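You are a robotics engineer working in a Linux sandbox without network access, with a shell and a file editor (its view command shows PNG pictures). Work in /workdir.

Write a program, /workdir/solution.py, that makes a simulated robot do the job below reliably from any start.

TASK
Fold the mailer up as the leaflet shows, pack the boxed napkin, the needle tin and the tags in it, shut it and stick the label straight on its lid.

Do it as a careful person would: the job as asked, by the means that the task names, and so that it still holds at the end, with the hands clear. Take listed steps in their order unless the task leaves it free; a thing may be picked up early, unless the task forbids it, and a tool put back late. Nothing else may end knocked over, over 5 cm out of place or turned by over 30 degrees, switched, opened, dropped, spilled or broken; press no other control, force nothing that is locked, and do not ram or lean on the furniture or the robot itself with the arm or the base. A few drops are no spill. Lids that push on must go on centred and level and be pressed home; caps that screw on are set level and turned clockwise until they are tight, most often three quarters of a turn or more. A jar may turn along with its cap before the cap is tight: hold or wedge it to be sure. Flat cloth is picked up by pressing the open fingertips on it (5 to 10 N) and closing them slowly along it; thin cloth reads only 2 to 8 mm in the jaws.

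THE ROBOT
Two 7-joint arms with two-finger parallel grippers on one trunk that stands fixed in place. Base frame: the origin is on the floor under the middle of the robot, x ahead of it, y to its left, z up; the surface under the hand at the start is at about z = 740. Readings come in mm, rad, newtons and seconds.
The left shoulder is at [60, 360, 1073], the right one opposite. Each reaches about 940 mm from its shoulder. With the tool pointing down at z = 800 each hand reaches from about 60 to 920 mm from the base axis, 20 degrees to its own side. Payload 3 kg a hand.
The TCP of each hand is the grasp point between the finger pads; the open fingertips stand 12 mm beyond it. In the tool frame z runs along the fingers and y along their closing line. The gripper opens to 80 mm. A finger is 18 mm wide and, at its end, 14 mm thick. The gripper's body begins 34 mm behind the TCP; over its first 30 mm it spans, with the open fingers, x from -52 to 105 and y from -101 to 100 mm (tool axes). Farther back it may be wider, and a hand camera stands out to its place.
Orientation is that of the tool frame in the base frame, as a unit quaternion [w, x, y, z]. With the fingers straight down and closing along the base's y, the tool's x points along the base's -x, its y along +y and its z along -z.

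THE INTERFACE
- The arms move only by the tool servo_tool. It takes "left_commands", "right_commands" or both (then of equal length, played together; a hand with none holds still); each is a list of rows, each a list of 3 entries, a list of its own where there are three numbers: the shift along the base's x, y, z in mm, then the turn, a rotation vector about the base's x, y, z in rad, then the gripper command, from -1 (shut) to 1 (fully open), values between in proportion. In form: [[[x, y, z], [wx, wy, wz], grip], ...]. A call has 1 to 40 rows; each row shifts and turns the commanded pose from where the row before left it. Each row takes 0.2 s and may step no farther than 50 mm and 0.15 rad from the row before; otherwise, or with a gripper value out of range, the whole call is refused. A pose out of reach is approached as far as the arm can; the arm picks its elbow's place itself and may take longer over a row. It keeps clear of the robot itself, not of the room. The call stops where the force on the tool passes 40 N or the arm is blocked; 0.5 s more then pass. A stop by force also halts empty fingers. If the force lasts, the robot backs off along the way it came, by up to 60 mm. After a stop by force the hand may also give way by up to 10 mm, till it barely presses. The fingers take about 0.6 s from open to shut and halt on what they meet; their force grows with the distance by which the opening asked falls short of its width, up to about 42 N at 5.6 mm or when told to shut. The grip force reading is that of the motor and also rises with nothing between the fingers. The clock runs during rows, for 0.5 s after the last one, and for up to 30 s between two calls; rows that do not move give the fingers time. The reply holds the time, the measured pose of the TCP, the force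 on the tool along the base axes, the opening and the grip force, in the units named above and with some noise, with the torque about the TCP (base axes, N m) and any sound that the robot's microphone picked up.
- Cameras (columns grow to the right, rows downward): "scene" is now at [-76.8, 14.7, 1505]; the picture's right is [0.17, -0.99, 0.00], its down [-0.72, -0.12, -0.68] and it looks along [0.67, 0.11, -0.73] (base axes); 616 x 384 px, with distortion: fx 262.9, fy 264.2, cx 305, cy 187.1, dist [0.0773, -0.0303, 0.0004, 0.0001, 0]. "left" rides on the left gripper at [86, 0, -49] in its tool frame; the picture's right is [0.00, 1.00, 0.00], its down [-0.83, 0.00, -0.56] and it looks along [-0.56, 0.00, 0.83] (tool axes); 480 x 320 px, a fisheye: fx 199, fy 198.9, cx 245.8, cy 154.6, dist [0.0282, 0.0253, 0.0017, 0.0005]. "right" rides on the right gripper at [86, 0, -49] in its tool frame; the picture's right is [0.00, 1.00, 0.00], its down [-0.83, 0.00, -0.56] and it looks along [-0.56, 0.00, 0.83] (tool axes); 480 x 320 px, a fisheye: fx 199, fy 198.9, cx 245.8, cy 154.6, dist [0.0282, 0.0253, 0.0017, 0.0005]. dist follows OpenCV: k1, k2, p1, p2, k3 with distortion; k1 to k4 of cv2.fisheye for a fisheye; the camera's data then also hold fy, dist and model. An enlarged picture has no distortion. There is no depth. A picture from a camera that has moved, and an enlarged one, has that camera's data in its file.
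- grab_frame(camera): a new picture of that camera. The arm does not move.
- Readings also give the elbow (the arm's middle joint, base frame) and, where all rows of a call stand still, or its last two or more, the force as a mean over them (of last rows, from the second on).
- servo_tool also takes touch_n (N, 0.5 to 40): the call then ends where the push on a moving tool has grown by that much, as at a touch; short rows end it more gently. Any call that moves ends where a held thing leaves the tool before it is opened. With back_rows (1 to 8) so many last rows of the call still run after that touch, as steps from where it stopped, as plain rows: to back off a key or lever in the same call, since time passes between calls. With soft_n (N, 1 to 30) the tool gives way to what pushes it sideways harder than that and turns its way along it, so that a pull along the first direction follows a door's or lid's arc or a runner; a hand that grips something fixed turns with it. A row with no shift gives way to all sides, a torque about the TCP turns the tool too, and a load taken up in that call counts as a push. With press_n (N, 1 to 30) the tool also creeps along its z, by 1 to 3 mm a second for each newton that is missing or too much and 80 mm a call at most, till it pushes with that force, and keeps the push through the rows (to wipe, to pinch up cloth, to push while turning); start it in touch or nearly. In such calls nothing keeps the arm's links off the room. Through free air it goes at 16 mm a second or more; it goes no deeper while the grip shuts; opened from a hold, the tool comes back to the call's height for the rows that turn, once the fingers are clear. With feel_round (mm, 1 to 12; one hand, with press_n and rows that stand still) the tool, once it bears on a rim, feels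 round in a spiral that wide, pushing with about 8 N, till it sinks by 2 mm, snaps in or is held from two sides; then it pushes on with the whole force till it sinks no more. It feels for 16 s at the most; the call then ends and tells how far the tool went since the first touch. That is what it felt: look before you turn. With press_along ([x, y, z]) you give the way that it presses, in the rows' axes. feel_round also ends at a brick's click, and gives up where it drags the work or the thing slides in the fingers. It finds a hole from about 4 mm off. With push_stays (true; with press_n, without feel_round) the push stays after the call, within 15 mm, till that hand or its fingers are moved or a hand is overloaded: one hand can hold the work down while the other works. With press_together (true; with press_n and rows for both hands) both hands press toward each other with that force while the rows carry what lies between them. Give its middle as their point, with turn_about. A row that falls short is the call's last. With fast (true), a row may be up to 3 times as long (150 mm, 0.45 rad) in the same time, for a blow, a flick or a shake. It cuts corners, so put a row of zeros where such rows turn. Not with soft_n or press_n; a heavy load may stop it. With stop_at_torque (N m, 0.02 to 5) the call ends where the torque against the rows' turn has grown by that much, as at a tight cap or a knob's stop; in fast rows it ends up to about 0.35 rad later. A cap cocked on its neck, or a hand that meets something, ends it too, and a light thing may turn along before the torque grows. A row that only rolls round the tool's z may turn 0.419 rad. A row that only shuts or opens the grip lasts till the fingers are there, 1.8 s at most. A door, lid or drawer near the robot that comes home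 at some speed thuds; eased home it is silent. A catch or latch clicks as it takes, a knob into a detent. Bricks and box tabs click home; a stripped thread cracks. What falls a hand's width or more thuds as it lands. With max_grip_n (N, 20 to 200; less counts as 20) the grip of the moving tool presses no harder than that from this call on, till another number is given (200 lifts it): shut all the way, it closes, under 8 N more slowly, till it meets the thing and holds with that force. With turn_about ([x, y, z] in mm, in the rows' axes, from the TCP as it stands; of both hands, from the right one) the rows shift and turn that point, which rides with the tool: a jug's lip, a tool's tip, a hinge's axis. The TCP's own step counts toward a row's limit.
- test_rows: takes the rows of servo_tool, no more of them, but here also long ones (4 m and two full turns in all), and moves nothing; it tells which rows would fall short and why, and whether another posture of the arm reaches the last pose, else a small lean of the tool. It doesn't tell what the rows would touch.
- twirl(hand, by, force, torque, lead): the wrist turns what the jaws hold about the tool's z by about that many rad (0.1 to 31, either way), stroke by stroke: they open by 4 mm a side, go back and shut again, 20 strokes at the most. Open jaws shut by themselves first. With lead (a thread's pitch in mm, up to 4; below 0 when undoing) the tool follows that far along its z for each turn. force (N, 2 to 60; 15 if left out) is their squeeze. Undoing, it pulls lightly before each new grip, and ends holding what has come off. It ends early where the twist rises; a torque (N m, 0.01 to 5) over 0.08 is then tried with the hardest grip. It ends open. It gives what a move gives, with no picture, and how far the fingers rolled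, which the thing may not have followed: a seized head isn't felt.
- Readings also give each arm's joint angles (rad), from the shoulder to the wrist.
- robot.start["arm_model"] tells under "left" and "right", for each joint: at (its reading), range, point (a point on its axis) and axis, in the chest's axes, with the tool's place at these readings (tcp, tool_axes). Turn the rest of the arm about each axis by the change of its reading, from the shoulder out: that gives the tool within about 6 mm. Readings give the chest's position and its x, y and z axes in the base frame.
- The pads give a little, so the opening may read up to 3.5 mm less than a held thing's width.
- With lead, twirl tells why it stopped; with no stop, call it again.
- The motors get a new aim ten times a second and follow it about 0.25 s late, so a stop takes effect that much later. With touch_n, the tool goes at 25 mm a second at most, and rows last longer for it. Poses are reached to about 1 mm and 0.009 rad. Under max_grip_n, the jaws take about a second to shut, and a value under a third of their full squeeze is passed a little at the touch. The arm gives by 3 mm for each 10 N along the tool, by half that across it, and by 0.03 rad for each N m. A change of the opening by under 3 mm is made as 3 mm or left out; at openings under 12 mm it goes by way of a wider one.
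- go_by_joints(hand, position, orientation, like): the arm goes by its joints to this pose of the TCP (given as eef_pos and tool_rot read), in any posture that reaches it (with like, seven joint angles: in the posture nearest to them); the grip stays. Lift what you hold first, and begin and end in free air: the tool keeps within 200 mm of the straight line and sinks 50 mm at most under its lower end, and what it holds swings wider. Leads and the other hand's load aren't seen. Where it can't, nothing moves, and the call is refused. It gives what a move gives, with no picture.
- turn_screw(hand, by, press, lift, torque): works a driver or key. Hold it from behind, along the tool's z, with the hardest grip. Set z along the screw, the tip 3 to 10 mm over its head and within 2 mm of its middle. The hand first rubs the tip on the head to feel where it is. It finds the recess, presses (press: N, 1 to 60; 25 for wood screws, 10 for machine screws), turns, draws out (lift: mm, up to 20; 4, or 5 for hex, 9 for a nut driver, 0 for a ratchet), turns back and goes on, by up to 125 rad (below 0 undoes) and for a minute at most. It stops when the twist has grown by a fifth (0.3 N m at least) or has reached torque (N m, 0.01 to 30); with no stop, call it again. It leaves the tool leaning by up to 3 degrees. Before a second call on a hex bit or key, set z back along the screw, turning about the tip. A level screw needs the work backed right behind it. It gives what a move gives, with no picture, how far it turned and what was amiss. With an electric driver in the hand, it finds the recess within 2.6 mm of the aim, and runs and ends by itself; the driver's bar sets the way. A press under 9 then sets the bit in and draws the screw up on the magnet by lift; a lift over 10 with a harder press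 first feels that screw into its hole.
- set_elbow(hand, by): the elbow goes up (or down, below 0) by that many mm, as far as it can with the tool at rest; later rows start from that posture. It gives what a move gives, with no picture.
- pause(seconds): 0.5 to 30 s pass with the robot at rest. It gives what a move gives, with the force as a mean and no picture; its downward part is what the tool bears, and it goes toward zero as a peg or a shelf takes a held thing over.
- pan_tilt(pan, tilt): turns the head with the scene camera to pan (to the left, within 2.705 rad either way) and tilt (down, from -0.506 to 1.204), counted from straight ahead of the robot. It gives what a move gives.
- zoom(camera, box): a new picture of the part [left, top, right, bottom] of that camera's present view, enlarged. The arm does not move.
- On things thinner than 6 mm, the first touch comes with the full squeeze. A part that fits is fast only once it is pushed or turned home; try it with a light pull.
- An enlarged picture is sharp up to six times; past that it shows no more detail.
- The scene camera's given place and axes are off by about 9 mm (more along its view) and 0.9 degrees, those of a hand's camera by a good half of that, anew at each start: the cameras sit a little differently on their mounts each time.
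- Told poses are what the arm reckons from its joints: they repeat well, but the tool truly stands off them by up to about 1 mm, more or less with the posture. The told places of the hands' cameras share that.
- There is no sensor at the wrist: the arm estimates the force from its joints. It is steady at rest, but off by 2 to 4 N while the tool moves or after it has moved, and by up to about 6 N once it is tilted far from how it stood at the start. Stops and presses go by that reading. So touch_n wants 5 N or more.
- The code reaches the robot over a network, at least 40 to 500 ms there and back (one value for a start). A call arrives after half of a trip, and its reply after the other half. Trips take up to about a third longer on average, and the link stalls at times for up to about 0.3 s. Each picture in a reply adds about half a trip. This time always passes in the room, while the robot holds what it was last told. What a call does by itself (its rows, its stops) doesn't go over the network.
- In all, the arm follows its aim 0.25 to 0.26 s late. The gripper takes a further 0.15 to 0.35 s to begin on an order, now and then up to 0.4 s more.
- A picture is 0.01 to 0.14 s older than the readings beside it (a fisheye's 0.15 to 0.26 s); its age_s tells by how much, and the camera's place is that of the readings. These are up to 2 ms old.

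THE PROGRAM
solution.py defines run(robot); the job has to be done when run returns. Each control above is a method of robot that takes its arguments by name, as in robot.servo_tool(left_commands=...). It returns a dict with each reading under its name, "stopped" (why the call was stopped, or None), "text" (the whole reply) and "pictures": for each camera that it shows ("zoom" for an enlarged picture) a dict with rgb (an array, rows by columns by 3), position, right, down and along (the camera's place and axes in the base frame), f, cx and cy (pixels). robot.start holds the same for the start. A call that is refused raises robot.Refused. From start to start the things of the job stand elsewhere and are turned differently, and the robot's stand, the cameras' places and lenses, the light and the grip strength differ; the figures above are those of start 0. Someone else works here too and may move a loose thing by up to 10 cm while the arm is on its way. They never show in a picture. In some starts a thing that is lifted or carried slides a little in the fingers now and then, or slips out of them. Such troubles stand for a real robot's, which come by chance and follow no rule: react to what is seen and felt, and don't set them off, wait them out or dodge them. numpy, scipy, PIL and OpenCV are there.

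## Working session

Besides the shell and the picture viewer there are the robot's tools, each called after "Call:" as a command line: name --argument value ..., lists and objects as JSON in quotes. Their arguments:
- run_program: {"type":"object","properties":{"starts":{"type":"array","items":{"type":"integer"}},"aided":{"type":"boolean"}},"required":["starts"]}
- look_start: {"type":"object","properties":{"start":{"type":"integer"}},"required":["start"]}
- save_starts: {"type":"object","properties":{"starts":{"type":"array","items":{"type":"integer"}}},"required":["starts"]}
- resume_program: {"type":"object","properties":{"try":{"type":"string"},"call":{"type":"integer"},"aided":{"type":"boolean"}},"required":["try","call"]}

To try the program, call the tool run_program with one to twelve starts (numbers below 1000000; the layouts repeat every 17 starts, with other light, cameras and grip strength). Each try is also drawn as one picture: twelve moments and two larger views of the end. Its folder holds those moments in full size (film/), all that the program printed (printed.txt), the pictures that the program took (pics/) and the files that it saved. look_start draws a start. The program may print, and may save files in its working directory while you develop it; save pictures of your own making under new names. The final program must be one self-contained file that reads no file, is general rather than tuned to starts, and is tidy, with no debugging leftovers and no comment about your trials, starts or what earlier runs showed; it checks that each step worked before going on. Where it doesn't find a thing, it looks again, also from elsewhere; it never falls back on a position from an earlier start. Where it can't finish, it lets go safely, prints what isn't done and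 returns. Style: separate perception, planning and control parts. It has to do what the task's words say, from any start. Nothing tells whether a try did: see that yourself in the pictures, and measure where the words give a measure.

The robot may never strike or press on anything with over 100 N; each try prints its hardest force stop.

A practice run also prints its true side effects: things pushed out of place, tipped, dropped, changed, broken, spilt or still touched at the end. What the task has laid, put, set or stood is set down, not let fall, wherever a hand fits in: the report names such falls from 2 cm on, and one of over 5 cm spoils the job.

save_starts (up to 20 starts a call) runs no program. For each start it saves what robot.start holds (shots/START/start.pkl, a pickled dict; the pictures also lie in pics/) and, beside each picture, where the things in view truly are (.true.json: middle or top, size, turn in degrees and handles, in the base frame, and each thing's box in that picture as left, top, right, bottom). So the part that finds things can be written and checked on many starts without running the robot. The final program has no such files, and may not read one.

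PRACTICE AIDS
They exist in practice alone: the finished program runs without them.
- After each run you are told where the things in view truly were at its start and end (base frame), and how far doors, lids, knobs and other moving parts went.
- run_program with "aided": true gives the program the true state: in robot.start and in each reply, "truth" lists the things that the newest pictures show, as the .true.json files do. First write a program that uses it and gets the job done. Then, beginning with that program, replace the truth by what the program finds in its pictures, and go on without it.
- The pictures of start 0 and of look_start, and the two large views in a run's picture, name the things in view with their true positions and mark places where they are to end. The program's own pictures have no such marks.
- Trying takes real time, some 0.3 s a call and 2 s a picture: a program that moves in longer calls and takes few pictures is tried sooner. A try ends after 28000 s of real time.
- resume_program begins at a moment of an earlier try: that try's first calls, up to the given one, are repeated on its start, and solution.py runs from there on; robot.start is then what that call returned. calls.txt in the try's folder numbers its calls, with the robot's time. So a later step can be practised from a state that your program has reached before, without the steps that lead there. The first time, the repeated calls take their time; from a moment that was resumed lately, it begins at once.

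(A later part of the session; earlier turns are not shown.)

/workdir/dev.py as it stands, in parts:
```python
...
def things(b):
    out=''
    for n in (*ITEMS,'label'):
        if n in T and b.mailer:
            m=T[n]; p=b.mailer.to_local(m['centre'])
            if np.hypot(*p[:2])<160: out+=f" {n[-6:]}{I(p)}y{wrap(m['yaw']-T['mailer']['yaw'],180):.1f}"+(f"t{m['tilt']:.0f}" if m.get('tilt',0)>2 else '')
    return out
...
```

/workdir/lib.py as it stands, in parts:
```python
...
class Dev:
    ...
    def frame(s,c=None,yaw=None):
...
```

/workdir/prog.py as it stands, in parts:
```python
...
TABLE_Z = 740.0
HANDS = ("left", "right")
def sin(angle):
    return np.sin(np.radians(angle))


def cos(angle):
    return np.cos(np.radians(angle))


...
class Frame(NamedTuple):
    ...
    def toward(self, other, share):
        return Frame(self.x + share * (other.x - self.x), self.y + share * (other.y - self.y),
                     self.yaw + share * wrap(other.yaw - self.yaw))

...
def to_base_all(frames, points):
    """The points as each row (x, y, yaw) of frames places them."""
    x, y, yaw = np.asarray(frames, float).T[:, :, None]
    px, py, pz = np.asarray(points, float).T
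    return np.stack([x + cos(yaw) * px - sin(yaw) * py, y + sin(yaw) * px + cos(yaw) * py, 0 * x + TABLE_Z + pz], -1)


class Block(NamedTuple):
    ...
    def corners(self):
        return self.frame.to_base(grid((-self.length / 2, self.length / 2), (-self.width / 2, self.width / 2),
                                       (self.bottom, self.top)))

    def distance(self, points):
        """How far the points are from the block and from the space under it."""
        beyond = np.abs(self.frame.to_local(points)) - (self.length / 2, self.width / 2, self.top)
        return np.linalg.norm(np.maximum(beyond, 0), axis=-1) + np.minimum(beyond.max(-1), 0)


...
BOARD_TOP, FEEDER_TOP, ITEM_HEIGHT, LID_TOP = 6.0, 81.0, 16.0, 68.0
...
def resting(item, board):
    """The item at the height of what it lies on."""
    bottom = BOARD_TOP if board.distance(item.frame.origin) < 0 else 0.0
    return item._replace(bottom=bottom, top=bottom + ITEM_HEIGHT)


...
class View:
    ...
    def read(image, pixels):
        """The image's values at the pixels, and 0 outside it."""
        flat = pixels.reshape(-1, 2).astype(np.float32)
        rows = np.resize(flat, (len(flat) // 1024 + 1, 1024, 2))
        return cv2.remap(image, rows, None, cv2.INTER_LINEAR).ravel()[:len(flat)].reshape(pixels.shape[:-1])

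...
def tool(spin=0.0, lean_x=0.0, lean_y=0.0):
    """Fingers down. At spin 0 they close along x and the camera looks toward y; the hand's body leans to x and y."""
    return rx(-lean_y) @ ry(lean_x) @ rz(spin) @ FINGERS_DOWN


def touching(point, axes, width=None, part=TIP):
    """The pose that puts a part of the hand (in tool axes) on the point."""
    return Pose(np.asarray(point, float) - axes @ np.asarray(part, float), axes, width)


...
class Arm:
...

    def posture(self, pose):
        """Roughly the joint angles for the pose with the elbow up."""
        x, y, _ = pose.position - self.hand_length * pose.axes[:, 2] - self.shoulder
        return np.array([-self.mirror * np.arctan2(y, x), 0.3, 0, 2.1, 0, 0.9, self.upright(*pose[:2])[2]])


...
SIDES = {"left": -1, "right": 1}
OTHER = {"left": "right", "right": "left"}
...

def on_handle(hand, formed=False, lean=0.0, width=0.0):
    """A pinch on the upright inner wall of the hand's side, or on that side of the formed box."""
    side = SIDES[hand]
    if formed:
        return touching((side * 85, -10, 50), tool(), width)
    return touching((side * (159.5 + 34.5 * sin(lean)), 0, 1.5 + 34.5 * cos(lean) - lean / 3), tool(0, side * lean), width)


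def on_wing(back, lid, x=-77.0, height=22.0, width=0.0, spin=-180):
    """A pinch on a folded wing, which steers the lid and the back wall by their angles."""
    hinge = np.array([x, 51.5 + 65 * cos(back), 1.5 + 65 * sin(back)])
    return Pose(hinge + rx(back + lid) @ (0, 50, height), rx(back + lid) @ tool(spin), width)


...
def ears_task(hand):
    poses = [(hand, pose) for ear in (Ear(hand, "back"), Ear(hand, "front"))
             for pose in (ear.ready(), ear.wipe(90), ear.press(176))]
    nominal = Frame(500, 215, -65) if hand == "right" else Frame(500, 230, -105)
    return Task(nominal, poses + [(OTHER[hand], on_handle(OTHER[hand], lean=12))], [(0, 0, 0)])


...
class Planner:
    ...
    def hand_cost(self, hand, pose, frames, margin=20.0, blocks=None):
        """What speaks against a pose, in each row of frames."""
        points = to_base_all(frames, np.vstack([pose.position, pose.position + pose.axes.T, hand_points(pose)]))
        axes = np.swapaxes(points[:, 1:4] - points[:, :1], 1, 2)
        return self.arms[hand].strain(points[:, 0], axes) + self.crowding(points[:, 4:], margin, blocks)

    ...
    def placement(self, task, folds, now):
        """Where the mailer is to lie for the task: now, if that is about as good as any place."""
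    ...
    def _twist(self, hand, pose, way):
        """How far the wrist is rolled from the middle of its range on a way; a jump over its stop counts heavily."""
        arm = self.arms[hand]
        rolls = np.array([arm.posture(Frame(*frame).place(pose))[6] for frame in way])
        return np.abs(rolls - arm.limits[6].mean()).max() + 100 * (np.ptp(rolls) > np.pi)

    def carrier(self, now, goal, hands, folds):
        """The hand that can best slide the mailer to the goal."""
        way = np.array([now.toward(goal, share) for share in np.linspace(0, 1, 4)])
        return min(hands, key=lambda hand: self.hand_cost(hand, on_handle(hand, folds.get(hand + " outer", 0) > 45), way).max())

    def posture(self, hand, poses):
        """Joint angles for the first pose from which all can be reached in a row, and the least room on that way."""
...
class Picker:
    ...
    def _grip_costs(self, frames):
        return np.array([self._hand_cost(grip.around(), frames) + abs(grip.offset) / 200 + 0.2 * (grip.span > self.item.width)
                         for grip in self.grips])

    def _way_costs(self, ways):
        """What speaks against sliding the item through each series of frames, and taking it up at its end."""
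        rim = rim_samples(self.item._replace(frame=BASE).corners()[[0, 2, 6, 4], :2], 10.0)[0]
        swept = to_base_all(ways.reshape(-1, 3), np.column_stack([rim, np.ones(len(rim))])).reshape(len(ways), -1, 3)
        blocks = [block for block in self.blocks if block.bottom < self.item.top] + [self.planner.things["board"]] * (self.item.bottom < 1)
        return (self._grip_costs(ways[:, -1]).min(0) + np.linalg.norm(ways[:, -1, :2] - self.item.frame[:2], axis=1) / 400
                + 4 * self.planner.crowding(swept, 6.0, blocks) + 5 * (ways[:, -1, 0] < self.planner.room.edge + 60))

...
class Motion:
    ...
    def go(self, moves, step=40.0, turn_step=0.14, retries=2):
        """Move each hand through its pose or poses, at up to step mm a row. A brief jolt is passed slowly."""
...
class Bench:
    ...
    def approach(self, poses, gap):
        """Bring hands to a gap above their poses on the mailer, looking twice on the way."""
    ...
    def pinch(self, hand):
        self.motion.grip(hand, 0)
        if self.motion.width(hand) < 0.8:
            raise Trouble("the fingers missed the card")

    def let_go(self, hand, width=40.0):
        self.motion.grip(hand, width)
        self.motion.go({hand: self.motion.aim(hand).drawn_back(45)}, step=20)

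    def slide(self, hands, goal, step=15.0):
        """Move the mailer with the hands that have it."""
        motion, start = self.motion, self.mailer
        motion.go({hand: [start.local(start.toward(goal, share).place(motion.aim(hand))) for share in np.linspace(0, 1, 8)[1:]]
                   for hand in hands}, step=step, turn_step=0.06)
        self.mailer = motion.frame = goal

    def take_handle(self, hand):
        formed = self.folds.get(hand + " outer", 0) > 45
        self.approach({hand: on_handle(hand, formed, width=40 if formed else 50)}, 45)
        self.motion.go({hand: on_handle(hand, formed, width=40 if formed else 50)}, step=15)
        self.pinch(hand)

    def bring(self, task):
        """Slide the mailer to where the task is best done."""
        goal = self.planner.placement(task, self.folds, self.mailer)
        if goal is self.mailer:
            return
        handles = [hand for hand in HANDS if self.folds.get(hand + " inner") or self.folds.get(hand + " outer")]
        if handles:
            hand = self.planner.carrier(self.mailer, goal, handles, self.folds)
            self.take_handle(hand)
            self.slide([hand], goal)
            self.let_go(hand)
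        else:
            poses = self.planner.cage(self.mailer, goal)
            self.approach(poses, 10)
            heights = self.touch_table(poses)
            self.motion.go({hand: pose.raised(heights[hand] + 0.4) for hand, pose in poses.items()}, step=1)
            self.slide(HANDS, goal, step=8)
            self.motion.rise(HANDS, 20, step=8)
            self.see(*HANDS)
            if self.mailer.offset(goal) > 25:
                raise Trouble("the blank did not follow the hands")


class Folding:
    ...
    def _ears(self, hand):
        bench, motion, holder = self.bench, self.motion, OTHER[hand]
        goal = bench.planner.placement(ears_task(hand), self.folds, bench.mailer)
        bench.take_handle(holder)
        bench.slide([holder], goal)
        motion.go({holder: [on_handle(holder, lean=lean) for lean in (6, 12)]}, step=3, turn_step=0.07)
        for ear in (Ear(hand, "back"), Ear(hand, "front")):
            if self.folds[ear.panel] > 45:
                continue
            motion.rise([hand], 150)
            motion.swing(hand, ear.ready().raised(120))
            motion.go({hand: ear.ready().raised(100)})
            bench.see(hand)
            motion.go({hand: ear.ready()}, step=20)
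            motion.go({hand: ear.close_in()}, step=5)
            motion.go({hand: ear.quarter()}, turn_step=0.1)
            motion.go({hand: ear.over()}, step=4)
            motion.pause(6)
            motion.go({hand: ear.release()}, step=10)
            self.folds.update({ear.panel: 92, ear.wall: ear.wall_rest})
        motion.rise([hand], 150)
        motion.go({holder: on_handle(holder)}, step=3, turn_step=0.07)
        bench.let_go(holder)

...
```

Call:
resume_program --try "083_start15" --call 511 --aided true

```text
start 15: the program ran to its end; ended at 1094 s after 124 calls; force stops 0; side effects: none; picture: runs/084_start15/film.png
truly, at the start (base frame, mm): mailer middle [498.0, 267.0, 741.0], turned -35.0 degrees; boxed napkin middle [609.0, -213.0, 754.0], turned -9.0 degrees; mailer inside top [500.0, 270.0, 743.0], turned -35.0 degrees; needle tin middle [547.0, -283.0, 754.0], turned -16.0 degrees; tags middle [641.0, -300.0, 754.0], turned -7.0 degrees; label middle [626.0, -119.0, 821.0], turned -11.0 degrees; mailer front wall middle [451.0, 198.0, 741.0], turned to 0.0 degrees (shut 90.0, open 0.0); mailer right front ear middle [540.0, 138.0, 741.0], turned to -0.0 degrees (shut 90.0, open 0.0); mailer right outer wall middle [598.0, 198.0, 741.0], turned to -0.0 degrees (shut 90.0, open 0.0); mailer back wall middle [546.0, 336.0, 741.0], turned to -0.0 degrees (shut 90.0, open 0.0); mailer left front ear middle [363.0, 260.0, 741.0], turned to -0.0 degrees (shut 90.0, open 0.0); mailer left outer wall middle [399.0, 336.0, 741.0], turned to -0.0 degrees (shut 90.0, open 0.0); mailer right back ear middle [634.0, 274.0, 741.0], turned to 0.0 degrees (shut 90.0, open 0.0); mailer right wall top middle [627.0, 178.0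, 741.0], turned to -0.0 degrees (shut 90.0, open 0.0); label feeder middle [635.0, -74.0, 783.0], turned -11.0 degrees; mailer left back ear middle [456.0, 396.0, 741.0], turned to 0.0 degrees (shut 90.0, open 0.0)
truly, at the end (base frame, mm): mailer middle [500.0, 200.0, 741.0], turned -90.0 degrees; boxed napkin middle [501.0, 197.0, 751.0], turned 91.0 degrees; mailer inside top [504.0, 200.0, 743.0], turned -90.0 degrees; needle tin middle [500.0, 202.0, 767.0], turned 90.0 degrees; tags middle [500.0, 201.0, 783.0], turned 91.0 degrees; label middle [626.0, -119.0, 821.0], turned -11.0 degrees; mailer right wall top middle [501.0, 115.0, 806.0], turned to 92.5 degrees (shut 90.0, open 0.0); mailer back wall middle [552.0, 200.0, 774.0], turned to 88.9 degrees (shut 90.0, open 0.0); mailer front wall middle [448.0, 200.0, 774.0], turned to 89.1 degrees (shut 90.0, open 0.0); mailer left wall top middle [500.0, 285.0, 807.0], turned to 80.3 degrees (shut 90.0, open 0.0); mailer lid middle [603.0, 201.0, 809.0], turned to -85.9 degrees (shut 90.0, open 0.0); mailer right inner wall middle [501.0, 119.0, 775.0], turned to 86.9 degrees (shut 90.0, open 0.0); mailer left inner wall middle [500.0, 281.0, 776.0], turned to 99.0 degrees (shut 90.0, open 0.0); mailer right outer wall middle [501.0, 111.0, 774.0], turned to 89.6 degrees (shut 90.0, open 0.0); mailer right front ear middle [471.0, 115.0, 773.0], turned to 89.5 degrees (shut 90.0, open 0.0); mailer left outer wall middle [500.0, 288.0, 774.0], turned to 89.6 degrees (shut 90.0, open 0.0)
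truly, parts that move: mailer front wall turns from 90 (shut) to 0 (open) degrees: 0 at the start, 0 to 91.2 on the way, 89.1 at the end; mailer right front ear turns from 90 (shut) to 0 (open) degrees: -0 at the start, -0 to 97.8 on the way, 89.5 at the end; mailer right outer wall turns from 90 (shut) to 0 (open) degrees: -0 at the start, -0 to 90.4 on the way, 89.6 at the end; mailer back wall turns from 90 (shut) to 0 (open) degrees: -0 at the start, -0 to 89.3 on the way, 88.9 at the end; mailer left front ear turns from 90 (shut) to 0 (open) degrees: -0 at the start, -0 to 94 on the way, 89.5 at the end; mailer left outer wall turns from 90 (shut) to 0 (open) degrees: -0 at the start, -0.2 to 90.4 on the way, 89.6 at the end; mailer right back ear turns from 90 (shut) to 0 (open) degrees: 0 at the start, 0 to 90.1 on the way, 89.4 at the end; mailer right wall top turns from 90 (shut) to 0 (open) degrees: -0 at the start, -0 to 94.6 on the way, 92.5 at the end
== place_box t960.3 r26 (498,200,-90) L-86 lw90
== napkin t1025.8 r83 (501,198,-89) L-86 napkin(1,0,11)y1.0
== needle_tin t1060.9 r112 (501,198,-89) L-86 napkin(1,0,11)y1.0 le tin(-4,-1,27)y0.0
== tags t1093.9 r144 (501,198,-89) L-86 napkin(1,0,11)y1.0 le tin(-4,-1,27)y0.0 tags(-3,-1,43)y1.0
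end F89 B89 L-86 T66 lo90 lt80 li99 lfe90 lbe90 lw90 ro90 rt92 ri87 rfe90 rbe89 rw94  napkin(1,0,11)y1.0 le tin(-4,-1,27)y0.0 tags(-3,-1,43)y1.0
```

```bash
cd /workdir && cat runs/084_start15/log.txt | cut -c1-170 | grep -v "hover"; echo '{"stop":"press_label"}' > cfg.json;  grep pause runs/084_start15/calls.txt | tail -1
```

```text
==== begin place_box
  FIND place_box:1767 label (625,-119,-11) score 0.82 err[1.  0.6] yaw0.3 z81 0.0s
  SEE see:1456 1 (521,211,-92) sup 156 mis 0.05 err[1.2 1.5] yaw0.3 lw95/90 L-90/-86
  approach:1411          t948 l at(-85,-9,121) lag(0,1,1) F(1,-2,2) w40 | L-86 lw90
  SEE see:1456 1 (520,211,-92) sup 150 mis 0.05 err[1.4 1.9] yaw0.3 lw95/90 L-86/-86
  approach:1413          t951 l at(-85,-10,95) lag(0,0,0) F(0,-3,1) w40 | L-86 lw90
  take_handle:1548       t952 l at(-85,-9,50) lag(0,1,0) F(-1,0,1) w40 | L-86 lw90
  pinch:1530             t954 l at(-85,-9,50) lag(0,1,0) F(-1,0,0) w9 | L-86 lw90
  slide:1541             t956 l at(-72,-35,51) lag(0,0,1) F(0,-1,0) w9 | L-86 lw90
  let_go:1535            t958 l at(-85,-10,51) lag(0,0,1) F(0,-1,0) w40 | L-86 lw90
  let_go:1536            t959 l at(-85,-10,95) lag(0,0,0) F(2,-2,-1) w40 | L-86 lw90
== place_box t960.3 r26 (498,200,-90) L-86 lw90
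==== begin napkin
  FIND search:1484 boxed napkin (607,-213,-9) score 0.92 err[1.6 0.6] yaw-0.3 z14 0.1s
  FIND search:1485 boxed napkin (607,-213,-9) score 0.92 err[1.6 0.6] yaw-0.3 z14 0.0s
  FIND still_there:1493 boxed napkin (607,-214,-9) score 0.87 err[2.  1.2] yaw0.1 z14 0.0s
  _descend:1779          t979 r at(-84,0,39) lag(0,0,0) F(2,0,1) w0 | rw94
  FIND still_there:1493 boxed napkin (607,-215,-8) score 0.54 err[1.8 1.8] yaw-1.3 z14 0.0s
  _descend:1781          t982 r at(-84,0,11) lag(0,0,0) F(2,-1,1) w0 | rw94
  _shift:1797            t987 r at(35,0,10) lag(-1,0,0) F(0,-2,0) w0 | rw94
  _shift:1798            t988 r at(29,0,11) lag(-1,0,0) F(2,-2,0) w0 | rw94
  FIND search:1484 boxed napkin (713,-227,-7) score 0.86 err[1.7 0.8] yaw0.5 z13 0.1s
  FIND search:1485 boxed napkin (715,-226,-7) score 0.93 err[-0.1  0.1] yaw0.5 z13 0.0s
  FIND still_there:1493 boxed napkin (713,-227,-7) score 0.97 err[1.6 0.8] yaw0.0 z13 0.0s
  _descend:1779          t1002 r at(0,0,36) lag(0,-1,-1) F(1,-2,1) w69 | lw90 rw94
  FIND still_there:1493 boxed napkin (717,-227,-7) score 0.83 err[-2.1  0.3] yaw0.0 z13 0.0s
  _descend:1781          t1005 r at(0,0,9) lag(0,0,0) F(1,-1,0) w69 | lw90 rw94
  _take:1816             t1006 r at(0,0,8) lag(0,0,0) F(2,-1,0) w49 | lw90 rw94
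  SEE see:1456 1 (501,198,-89) sup 102 mis 0.03 err[-1.7 -1.1] yaw-0.9 rw94/94 lw89/90 L-88/-86
  approach:1411          t1014 r at(0,0,105) lag(0,0,0) F(2,2,-1) w49 | L-86 napkin(1,0,110)y1.0t5
  SEE see:1456 1 (501,198,-89) sup 108 mis 0.02 err[-2.  -1.1] yaw-0.9 L-88/-86
  approach:1413          t1017 r at(0,0,81) lag(0,0,1) F(1,1,0) w49 | L-86 napkin(1,0,85)y1.0t5
  _stow:1825             t1018 r at(0,0,35) lag(0,0,1) F(1,-1,0) w49 |  napkin(1,0,39)y1.0t5
  _stow:1826             t1020 r at(0,0,24) lag(0,0,0) F(0,0,0) w49 |  napkin(1,0,29)y1.0t5
  _stow:1828             t1022 r at(0,0,24) lag(0,0,0) F(1,0,0) w54 |  napkin(1,0,11)y1.0
  _stow:1830             t1023 r at(0,0,24) lag(0,0,0) F(1,0,0) w38 |  napkin(1,0,11)y1.0
  _stow:1831             t1025 r at(0,0,110) lag(0,0,0) F(0,1,0) w38 | L-86 napkin(1,0,11)y1.0
== napkin t1025.8 r83 (501,198,-89) L-86 napkin(1,0,11)y1.0
==== begin needle_tin
  FIND search:1484 needle tin (550,-283,-16) score 0.78 err[-2.7 -0.8] yaw0.1 z14 0.1s
  FIND search:1485 needle tin (550,-283,-16) score 0.77 err[-2.8 -0.9] yaw0.1 z14 0.0s
  FIND still_there:1493 needle tin (545,-282,-16) score 0.94 err[2.3 0.1] yaw0.1 z14 0.0s
  _descend:1779          t1038 r at(0,0,40) lag(0,0,0) F(-1,1,1) w53 | lw90 napkin(1,0,11)y1.0
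  FIND still_there:1493 needle tin (543,-282,-15) score 0.79 err[ 4.1 -0.2] yaw-0.9 z14 0.0s
  _descend:1781          t1041 r at(0,0,12) lag(0,0,0) F(0,1,0) w53 | lw90 napkin(1,0,11)y1.0
  _take:1816             t1043 r at(0,0,12) lag(0,0,0) F(0,1,0) w32 | lw90 napkin(1,0,11)y1.0
  SEE see:1456 1 (501,198,-89) sup 131 mis 0.01 err[-1.8 -0.6] yaw-1.0 rw94/94 lw90/90 L-88/-86
  approach:1411          t1051 r at(0,-1,106) lag(0,-1,1) F(1,1,2) w32 | L-86 napkin(1,0,11)y1.0 le tin(-5,-2,107)y0.0
  SEE see:1456 1 (501,198,-89) sup 125 mis 0.06 err[-2.1 -0.8] yaw-0.9 L-87/-86
  approach:1413          t1054 r at(0,0,81) lag(0,0,1) F(0,2,1) w32 | L-86 napkin(1,0,11)y1.0 le tin(-4,-1,82)y0.0
  _stow:1825             t1055 r at(0,0,36) lag(0,0,0) F(0,1,1) w32 |  napkin(1,0,11)y1.0 le tin(-4,-1,37)y0.0
  _stow:1826             t1057 r at(0,0,26) lag(0,0,0) F(1,2,-1) w32 |  napkin(1,0,11)y1.0 le tin(-4,-1,27)y0.0
  _stow:1828             t1058 r at(0,0,26) lag(0,0,0) F(2,0,0) w41 |  napkin(1,0,11)y1.0 le tin(-4,-1,27)y0.0
  _stow:1831             t1060 r at(0,0,111) lag(0,0,1) F(0,0,0) w41 | L-86 napkin(1,0,11)y1.0 le tin(-4,-1,27)y0.0
== needle_tin t1060.9 r112 (501,198,-89) L-86 napkin(1,0,11)y1.0 le tin(-4,-1,27)y0.0
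==== begin tags
  FIND search:1484 tags (641,-300,-7) score 0.81 err[0.2 0.3] yaw0.4 z14 0.1s
  FIND search:1485 tags (641,-300,-7) score 0.82 err[0.3 0.3] yaw0.4 z14 0.0s
  FIND still_there:1493 tags (639,-300,-6) score 0.98 err[1.6 0.5] yaw-1.3 z14 0.0s
  _descend:1779          t1072 r at(0,0,40) lag(0,0,0) F(2,-1,2) w58 | lw90 rw94 napkin(1,0,11)y1.0 le tin(-4,-1,27)y0.0
  FIND still_there:1493 tags (639,-300,-7) score 0.96 err[1.6 0.5] yaw-0.4 z14 0.0s
  _descend:1781          t1075 r at(0,0,12) lag(0,0,0) F(1,1,0) w58 | lw90 rw94 napkin(1,0,11)y1.0 le tin(-4,-1,27)y0.0
  _take:1816             t1077 r at(0,0,12) lag(0,0,0) F(1,1,0) w36 | lw90 rw94 napkin(1,0,11)y1.0 le tin(-4,-1,27)y0.0
  SEE see:1456 1 (501,198,-89) sup 145 mis 0.19 err[-1.9 -0.8] yaw-0.9 rw95/94 lw90/90 L-88/-86
  approach:1411          t1085 r at(0,0,105) lag(0,0,0) F(0,-1,0) w36 | L-86 napkin(1,0,11)y1.0 le tin(-4,-1,27)y0.0 tags(-2,0,107)y1.0
  SEE see:1456 1 (501,198,-89) sup 126 mis 0.14 err[-2.2 -0.8] yaw-1.0 L-87/-86
  approach:1413          t1087 r at(0,0,80) lag(0,0,0) F(2,0,1) w36 | L-86 napkin(1,0,11)y1.0 le tin(-4,-1,27)y0.0 tags(-2,-1,82)y1.0
  _stow:1825             t1088 r at(0,0,53) lag(0,0,1) F(1,1,0) w36 |  napkin(1,0,11)y1.0 le tin(-4,-1,27)y0.0 tags(-2,-1,54)y1.0
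  _stow:1826             t1090 r at(0,0,42) lag(0,0,0) F(1,1,1) w36 |  napkin(1,0,11)y1.0 le tin(-4,-1,27)y0.0 tags(-2,-1,44)y1.0
  _stow:1828             t1091 r at(0,0,42) lag(0,0,0) F(1,1,1) w46 |  napkin(1,0,11)y1.0 le tin(-4,-1,27)y0.0 tags(-3,-1,43)y1.0
  _stow:1831             t1093 r at(0,0,110) lag(0,0,0) F(0,1,-1) w46 | L-86 napkin(1,0,11)y1.0 le tin(-4,-1,27)y0.0 tags(-3,-1,43)y1.0
== tags t1093.9 r144 (501,198,-89) L-86 napkin(1,0,11)y1.0 le tin(-4,-1,27)y0.0 tags(-3,-1,43)y1.0
end F89 B89 L-86 T66 lo90 lt80 li99 lfe90 lbe90 lw90 ro90 rt92 ri87 rfe90 rbe89 rw94  napkin(1,0,11)y1.0 le tin(-4,-1,27)y0.0 tags(-3,-1,43)y1.0
634 1093.9 s pause
```

```bash
cd /workdir && python3 - <<'E'
p='src/p1_geometry.py'; s=open(p).read()
s=s.replace("bottom = BOARD_TOP if board.distance(item.frame.origin) < 0 else 0.0","bottom = BOARD_TOP if board.distance(item.corners() * (1, 1, 0) + (0, 0, TABLE_Z)).min() < -3 else 0.0")
open(p,'w').write(s)
p='src/p5_planner.py'; s=open(p).read()
s=s.replace('''        return (self._grip_costs(ways[:, -1]).min(0) + np.linalg''','''        board = self.planner.things["board"]
        tipped = (board.distance(to_base_all(ways[:, -1], [(0, 0, -50)]))[:, 0] > -6) & (board.distance(swept[:, -len(rim):]).min(1) < 0)
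        return (self._grip_costs(ways[:, -1]).min(0) + 0.3 * tipped + np.linalg''')
s=s.replace('''board.distance(to_base_all(ways[:, -1], [(0, 0, -50)]))[:, 0] > -6)''','''board.distance(to_base_all(ways[:, -1], [(0, 0, 0)]))[:, 0] > -5.9)''')
i=s.index("    def carrier("); j=s.index("    def posture(")
s=s[:i]+'''    def carrier(self, now, goal, handles):
        """The one of the handles (hand, pose) by which the mailer can best be slid to the goal."""
        way = np.array([now.toward(goal, share) for share in np.linspace(0, 1, 4)])
        return min(handles, key=lambda handle: self.hand_cost(*handle, way).max() + 0.05 * self._twist(*handle, way))

'''+s[j:]
open(p,'w').write(s)
p='src/p4_moves.py'; s=open(p).read()
i=s.index("def on_handle("); j=s.index("def on_wing(")
s=s[:i]+'''def on_inner_wall(hand, lean=0.0, width=0.0):
    """A pinch on the upright inner wall of the hand's side, while the outer wall lies flat."""
    side = SIDES[hand]
    return touching((side * (159.5 + 34.5 * sin(lean)), 0, 1.5 + 34.5 * cos(lean) - lean / 3), tool(0, side * lean), width)


def handles(folds):
    """The hands and open poses by which the mailer can be held, as far as it is folded."""
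    if folds.get("left outer"):
        return [(hand, touching((0, -51.5, 53), tool(spin), 24.0)) for hand in HANDS for spin in (-90, 90)]
    return [(hand, on_inner_wall(hand, width=50.0)) for hand in HANDS if folds.get(hand + " inner")]


'''+s[j:]
s=s.replace("on_handle(OTHER[hand], lean=12)","on_inner_wall(OTHER[hand], 12)")
open(p,'w').write(s)
p='src/p7_job.py'; s=open(p).read()
i=s.index("    def take_handle("); j=s.index("        else:\n            poses = self.planner.cage")
s=s[:i]+'''    def take_hold(self, hand, pose):
        self.approach({hand: pose}, 45)
        self.motion.go({hand: pose}, step=15)
        self.pinch(hand)

    def bring(self, task):
        """Slide the mailer to where the task is best done."""
        goal = self.planner.placement(task, self.folds, self.mailer)
        if goal is self.mailer:
            return
        if handles(self.folds):
            hand, pose = self.planner.carrier(self.mailer, goal, handles(self.folds))
            self.take_hold(hand, pose)
            self.slide([hand], goal)
            self.let_go(hand, pose.width)
'''+s[j:]
s=s.replace("bench.take_handle(holder)","bench.take_hold(holder, on_inner_wall(holder, width=50))")
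s=s.replace("on_handle(holder, lean=lean)","on_inner_wall(holder, lean)").replace("on_handle(holder)","on_inner_wall(holder)")
open(p,'w').write(s)
E
./build.sh dev; grep -n on_handle prog.py; python3 /tmp/t7.py 15 9
```

```text
 9 slant-55 room0.20 put0.12 | 22.1 drag[-51.  -1.  25.]->[-121.   -7.] z[-0.24 -0.09  0.97] 1.6 | 24.1 drag[ 0.  6. 25.]->[-87.  56.] z[-0.    0.5   0.87] 1.0 | 62.1 drag[-0.  8. 24.]->[-203.   62.] z[-0.    0.64  0.77] 2.0 5s
15 slant15 room0.87 put0.85 | 22.1 push[-84.  -2.  22.]->[11. -2.] z[-0.   -0.21  0.98] 0.5 4s
```

Call:
resume_program --try "084_start15" --call 634 --aided true

```text
start 15: the program crashed; ended at 1098 s after 0 calls; force stops 0; side effects: none; picture: runs/085_start15/film.png
truly, at the start (base frame, mm): mailer middle [498.0, 267.0, 741.0], turned -35.0 degrees; boxed napkin middle [609.0, -213.0, 754.0], turned -9.0 degrees; mailer inside top [500.0, 270.0, 743.0], turned -35.0 degrees; needle tin middle [547.0, -283.0, 754.0], turned -16.0 degrees; tags middle [641.0, -300.0, 754.0], turned -7.0 degrees; label middle [626.0, -119.0, 821.0], turned -11.0 degrees; mailer front wall middle [451.0, 198.0, 741.0], turned to 0.0 degrees (shut 90.0, open 0.0); mailer right front ear middle [540.0, 138.0, 741.0], turned to -0.0 degrees (shut 90.0, open 0.0); mailer right outer wall middle [598.0, 198.0, 741.0], turned to -0.0 degrees (shut 90.0, open 0.0); mailer back wall middle [546.0, 336.0, 741.0], turned to -0.0 degrees (shut 90.0, open 0.0); mailer left front ear middle [363.0, 260.0, 741.0], turned to -0.0 degrees (shut 90.0, open 0.0); mailer left outer wall middle [399.0, 336.0, 741.0], turned to -0.0 degrees (shut 90.0, open 0.0); mailer right back ear middle [634.0, 274.0, 741.0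], turned to 0.0 degrees (shut 90.0, open 0.0); mailer right wall top middle [627.0, 178.0, 741.0], turned to -0.0 degrees (shut 90.0, open 0.0); label feeder middle [635.0, -74.0, 783.0], turned -11.0 degrees; mailer left back ear middle [456.0, 396.0, 741.0], turned to 0.0 degrees (shut 90.0, open 0.0)
truly, at the end (base frame, mm): mailer middle [500.0, 200.0, 741.0], turned -90.0 degrees; boxed napkin middle [501.0, 196.0, 751.0], turned 91.0 degrees; mailer inside top [504.0, 200.0, 743.0], turned -90.0 degrees; needle tin middle [500.0, 202.0, 767.0], turned 91.0 degrees; tags middle [500.0, 201.0, 783.0], turned 91.0 degrees; label middle [626.0, -119.0, 821.0], turned -11.0 degrees; mailer right wall top middle [501.0, 115.0, 806.0], turned to 92.4 degrees (shut 90.0, open 0.0); mailer back wall middle [552.0, 200.0, 774.0], turned to 88.9 degrees (shut 90.0, open 0.0); mailer left wall top middle [500.0, 285.0, 807.0], turned to 80.2 degrees (shut 90.0, open 0.0); mailer front wall middle [448.0, 200.0, 774.0], turned to 89.1 degrees (shut 90.0, open 0.0); mailer lid middle [603.0, 200.0, 809.0], turned to -85.7 degrees (shut 90.0, open 0.0); mailer right inner wall middle [501.0, 119.0, 775.0], turned to 86.9 degrees (shut 90.0, open 0.0); mailer left inner wall middle [500.0, 281.0, 776.0], turned to 99.1 degrees (shut 90.0, open 0.0); mailer right outer wall middle [501.0, 111.0, 774.0], turned to 89.6 degrees (shut 90.0, open 0.0); mailer left outer wall middle [500.0, 288.0, 774.0], turned to 89.6 degrees (shut 90.0, open 0.0); mailer right front ear middle [471.0, 115.0, 773.0], turned to 89.4 degrees (shut 90.0, open 0.0)
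truly, parts that move: mailer front wall turns from 90 (shut) to 0 (open) degrees: 0 at the start, 0 to 90.6 on the way, 89.1 at the end; mailer right front ear turns from 90 (shut) to 0 (open) degrees: -0 at the start, -0 to 89.5 on the way, 89.4 at the end; mailer right outer wall turns from 90 (shut) to 0 (open) degrees: -0 at the start, -0 to 89.6 on the way, 89.6 at the end; mailer back wall turns from 90 (shut) to 0 (open) degrees: -0 at the start, -0 to 89.3 on the way, 88.9 at the end; mailer left front ear turns from 90 (shut) to 0 (open) degrees: -0 at the start, -0 to 89.5 on the way, 89.5 at the end; mailer left outer wall turns from 90 (shut) to 0 (open) degrees: -0 at the start, -0 to 89.8 on the way, 89.6 at the end; mailer right back ear turns from 90 (shut) to 0 (open) degrees: 0 at the start, 0 to 0 on the way, 0 at the end; mailer right wall top turns from 90 (shut) to 0 (open) degrees: -0 at the start, -0 to 93.1 on the way, 92.4 at the end
Traceback (most recent call last):
  File "/workdir/dev.py", line 69, in run
    b,done=load(robot) if robot.start['time']>0 else (Bench(robot),None)
           ~~~~^^^^^^^
  File "/workdir/dev.py", line 59, in load
    name,d,room,cams,scene,aims,t=pickle.load(open(key(robot.start),'rb')); T.update(t)
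                                              ~~~~^^^^^^^^^^^^^^^^^^^^^^^
FileNotFoundError: [Errno 2] No such file or directory: '/workdir/state/n_1097.7_671_520.pkl'
```

```bash
cd /workdir && ls && cat dev.py && cat cfg.json && cat build.sh && wc -l src/*.py
```

```text
__pycache__
build.sh
c.py
c2.py
cfg.json
dev.py
fitk.py
gap.py
geo.py
items.py
layouts.py
lib.py
model.py
old_solution.py
ops.py
pics
place1.py
prog.py
runs
sheet.py
shots
show.sh
solution.py
src
start0
state
view
z.sh
import pickle, os, sys, traceback, json, time
np.set_printoptions(precision=1, suppress=True, linewidth=200)
CFG=json.load(open('/workdir/cfg.json'))
NAMES={'front':'mailer front wall','back':'mailer back wall','lid':'mailer lid','tuck':'mailer tuck flap'}
for s_ in HANDS:
    for a_,b_ in (('outer','outer wall'),('top','wall top'),('inner','inner wall'),('front ear','front ear'),('back ear','back ear'),('wing','lid wing')): NAMES[f'{s_} {a_}']=f'mailer {s_} {b_}'
SHORT=lambda n:''.join(w[0] for w in n.split()) if ' ' in n else n[0].upper()
T={}; FRESH=set(); LOG=open('log.txt','w'); PICS=[]
def log(*a): print(*a,file=LOG,flush=True)
def both(*a): print(*a,flush=True); log(*a)
def I(v): return '('+','.join('%d'%round(x) for x in v)+')'
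def caller():
    for f in traceback.extract_stack()[::-1][2:]:
        if f.filename.endswith('solution.py') and f.name not in('go','grip','_play','call','_creep','rise','views','pause','<listcomp>'): return f'{f.name}:{f.lineno}'
def angles(all_=False): return ' '.join(f"{SHORT(k)}{T[n]['now']:.0f}" for k,n in NAMES.items() if n in T and (all_ or not B or len(B[0].fixed)<12 or k in('lid','tuck','left wing','right wing')) and (all_ or n in FRESH) and abs(T[n]['now'])>1.5)
_call=Motion.call
def call(self,control,**kw):
    r=_call(self,control,**kw)
    if 'pictures' in r and r['pictures']: PICS.append((control,kw,r['pictures'],r.get('truth'),r.get('time')))
    if r.get('truth') is not None: FRESH.clear()
    for t in r.get('truth') or []: T[t['name']]=t; FRESH.add(t['name'])
    if control not in('grab_frame','zoom'):
        extra=[l[:150] for l in r['text'].split('\n') if not l.startswith(('time','left_','right_','chest','head pan','left joints allow','right joints allow','stops so far'))]
        if extra: log('   !',caller(),extra)
        if r['stopped']: both('   STOP',caller(),r['stopped'][:70])
    return r
Motion.call=call
_go=Motion.go
def go(self,moves,*a,**k):
    try: return _go(self,moves,*a,**k)
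    finally: log(f"  {caller():22s} t{self.state['time']:.0f}",*[f"{h[0]} at{I(self.where(h))} lag{I((self.measured(h).position-self.aims[h].position)@self.frame.axes)} F{I(self.force(h))} w{self.width(h):.0f}" for h in moves],'|',angles()+(things(B[0]) if B else ''))
B=[]
Motion.go=go
_fit=fit_mailer
def fit_mailer(views,frame,folds,loose=None,**k):
    s=_fit(views,frame,folds,loose,**k); e=''
    if 'mailer' in T: m=T['mailer']; e='err%s yaw%.1f'%(s.frame.to_local(m['centre'])[:2],wrap(m['yaw']-s.frame.yaw))+('' if 'mailer' in FRESH else '(old)')
    log('  SEE',caller(),len(views),I(s.frame),'sup',s.support,'mis %.2f'%s.misfit,e,' '.join(f"{SHORT(n)}{s.folds[n]:.0f}/{T[NAMES[n]]['now']:.0f}" for n in loose or {} if NAMES[n] in FRESH))
    return s
_fb=find_block
def find_block(views,name,block,*a,**k):
    t0=time.time(); b,sc=_fb(views,name,block,*a,**k); e=''
    if name in T: m=T[name]; e='err%s yaw%.1f z%.0f'%(b.frame.to_local(m['centre'])[:2],wrap(m['yaw']-b.frame.yaw,180),m['centre'][2]-740)+('' if name in FRESH else '(old)')
    log('  FIND',caller(),name,I(b.frame),'score %.2f'%sc,e,'%.1fs'%(time.time()-t0)); return b,sc
def things(b):
    out=''
    for n in (*ITEMS,'label'):
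        if n in T and b.mailer:
            m=T[n]; p=b.mailer.to_local(m['centre'])
            if np.hypot(*p[:2])<160: out+=f" {n[-6:]}{I(p)}y{wrap(m['yaw']-T['mailer']['yaw'],180):.1f}"+(f"t{m['tilt']:.0f}" if m.get('tilt',0)>2 else '')
    return out
def key(st): return '/workdir/state/n_%.1f_%.0f_%.0f.pkl'%(st['time'],*[np.sum(st[h+'_eef_pos'])/3 for h in HANDS])
SAVED=('mailer','folds','seen_folds','things')
def save(b,name):
    b.motion.pause(0.5); room=b.planner.room.__dict__
    plain=lambda v:('B',tuple(v.frame),*v[1:]) if isinstance(v,Block) else ('F',*v) if isinstance(v,Frame) else {k:plain(x) for k,x in v.items()} if isinstance(v,dict) else v
    pickle.dump((name,{k:plain(v) for k,v in b.__dict__.items() if k not in('motion','eyes','planner')},room,{k:(c.gains,c.errors) for k,c in b.eyes.cameras.items()},b.eyes.scene.picture,{h:tuple(p) for h,p in b.motion.aims.items()},T),open(key(b.motion.state),'wb'))
def load(robot):
    name,d,room,cams,scene,aims,t=pickle.load(open(key(robot.start),'rb')); T.update(t)
    rich=lambda v:Block(Frame(*v[1]),*v[2:]) if isinstance(v,tuple) and v[:1]==('B',) else Frame(*v[1:]) if isinstance(v,tuple) and v[:1]==('F',) else {k:rich(x) for k,x in v.items()} if isinstance(v,dict) else v
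    robot.start['pictures']={k:scene for k in cams}; robot.start.setdefault('arm_model',pickle.load(open('/workdir/shots/0/start.pkl','rb'))['arm_model'])
    b=Bench(robot); b.__dict__.update({k:rich(v) for k,v in d.items()}); R=Room.__new__(Room); R.__dict__.update(room); b.planner=Planner(b.motion.arms,R,b.things)
    if name=='right_side' and not b.fixed:
        L=['front','back']+[f'{h} {p}' for h in HANDS for p in ('outer','top','inner','front ear','back ear')]; b.folds.update(dict.fromkeys(L,89.5)); b.fixed.update(L)
    for k,c in b.eyes.cameras.items(): c.gains,c.errors=cams[k]
    b.eyes.scene=View(b.eyes.cameras['scene'],scene); b.motion.aims={h:Pose(*p) for h,p in aims.items()}; b.motion.frame=b.mailer
    return b,name
def run(robot):
    b,done=load(robot) if robot.start['time']>0 else (Bench(robot),None)
    B.append(b); S=steps(b); names=[s.__name__ for s in S]; t0=time.time()
    try:
        for step in S[names.index(done)+1 if done else 0:]:
            log('==== begin',step.__name__)
            perform(b,step) if 'perform' in globals() and CFG.get('retry') else step()
            save(b,step.__name__); both('==',step.__name__,'t%.1f'%b.motion.state['time'],'r%.0f'%(time.time()-t0),I(b.mailer),angles() if len(b.fixed)<12 else ' '.join(w for w in angles().split() if w[0] in 'LT' or w[1]=='w')+things(b))
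            if step.__name__==CFG.get('stop'): break
    except Trouble as e:
        both('TROUBLE',e,[f'{f.name}:{f.lineno}' for f in traceback.extract_tb(e.__traceback__)[1:]])
    finally:
        if b.mailer: b.eyes.enlarged(b.mailer.to_base((0,40,30)),260); both('end',angles(True),things(b))
        pickle.dump((PICS,{k:(c.gains,c.errors) for k,c in b.eyes.cameras.items()}),open('pics.pkl','wb'))
{"stop":"press_label"}
#!/bin/sh
# build.sh [dev]: concatenate the parts into solution.py
cd /workdir; cat src/p[0-9]*.py > prog.py; cp prog.py solution.py
[ "$1" = dev ] && cat >> solution.py <<'X'


exec(compile(open('/workdir/dev.py').read(), '/workdir/dev.py', 'exec'))
X
python3 -m py_compile solution.py
  254 src/p1_geometry.py
  312 src/p2_perception.py
  120 src/p3_planning.py
  352 src/p4_moves.py
  171 src/p5_planner.py
  136 src/p6_control.py
  416 src/p7_job.py
  168 src/p8_rest.py
   13 src/p9_run.py
 1942 total
```

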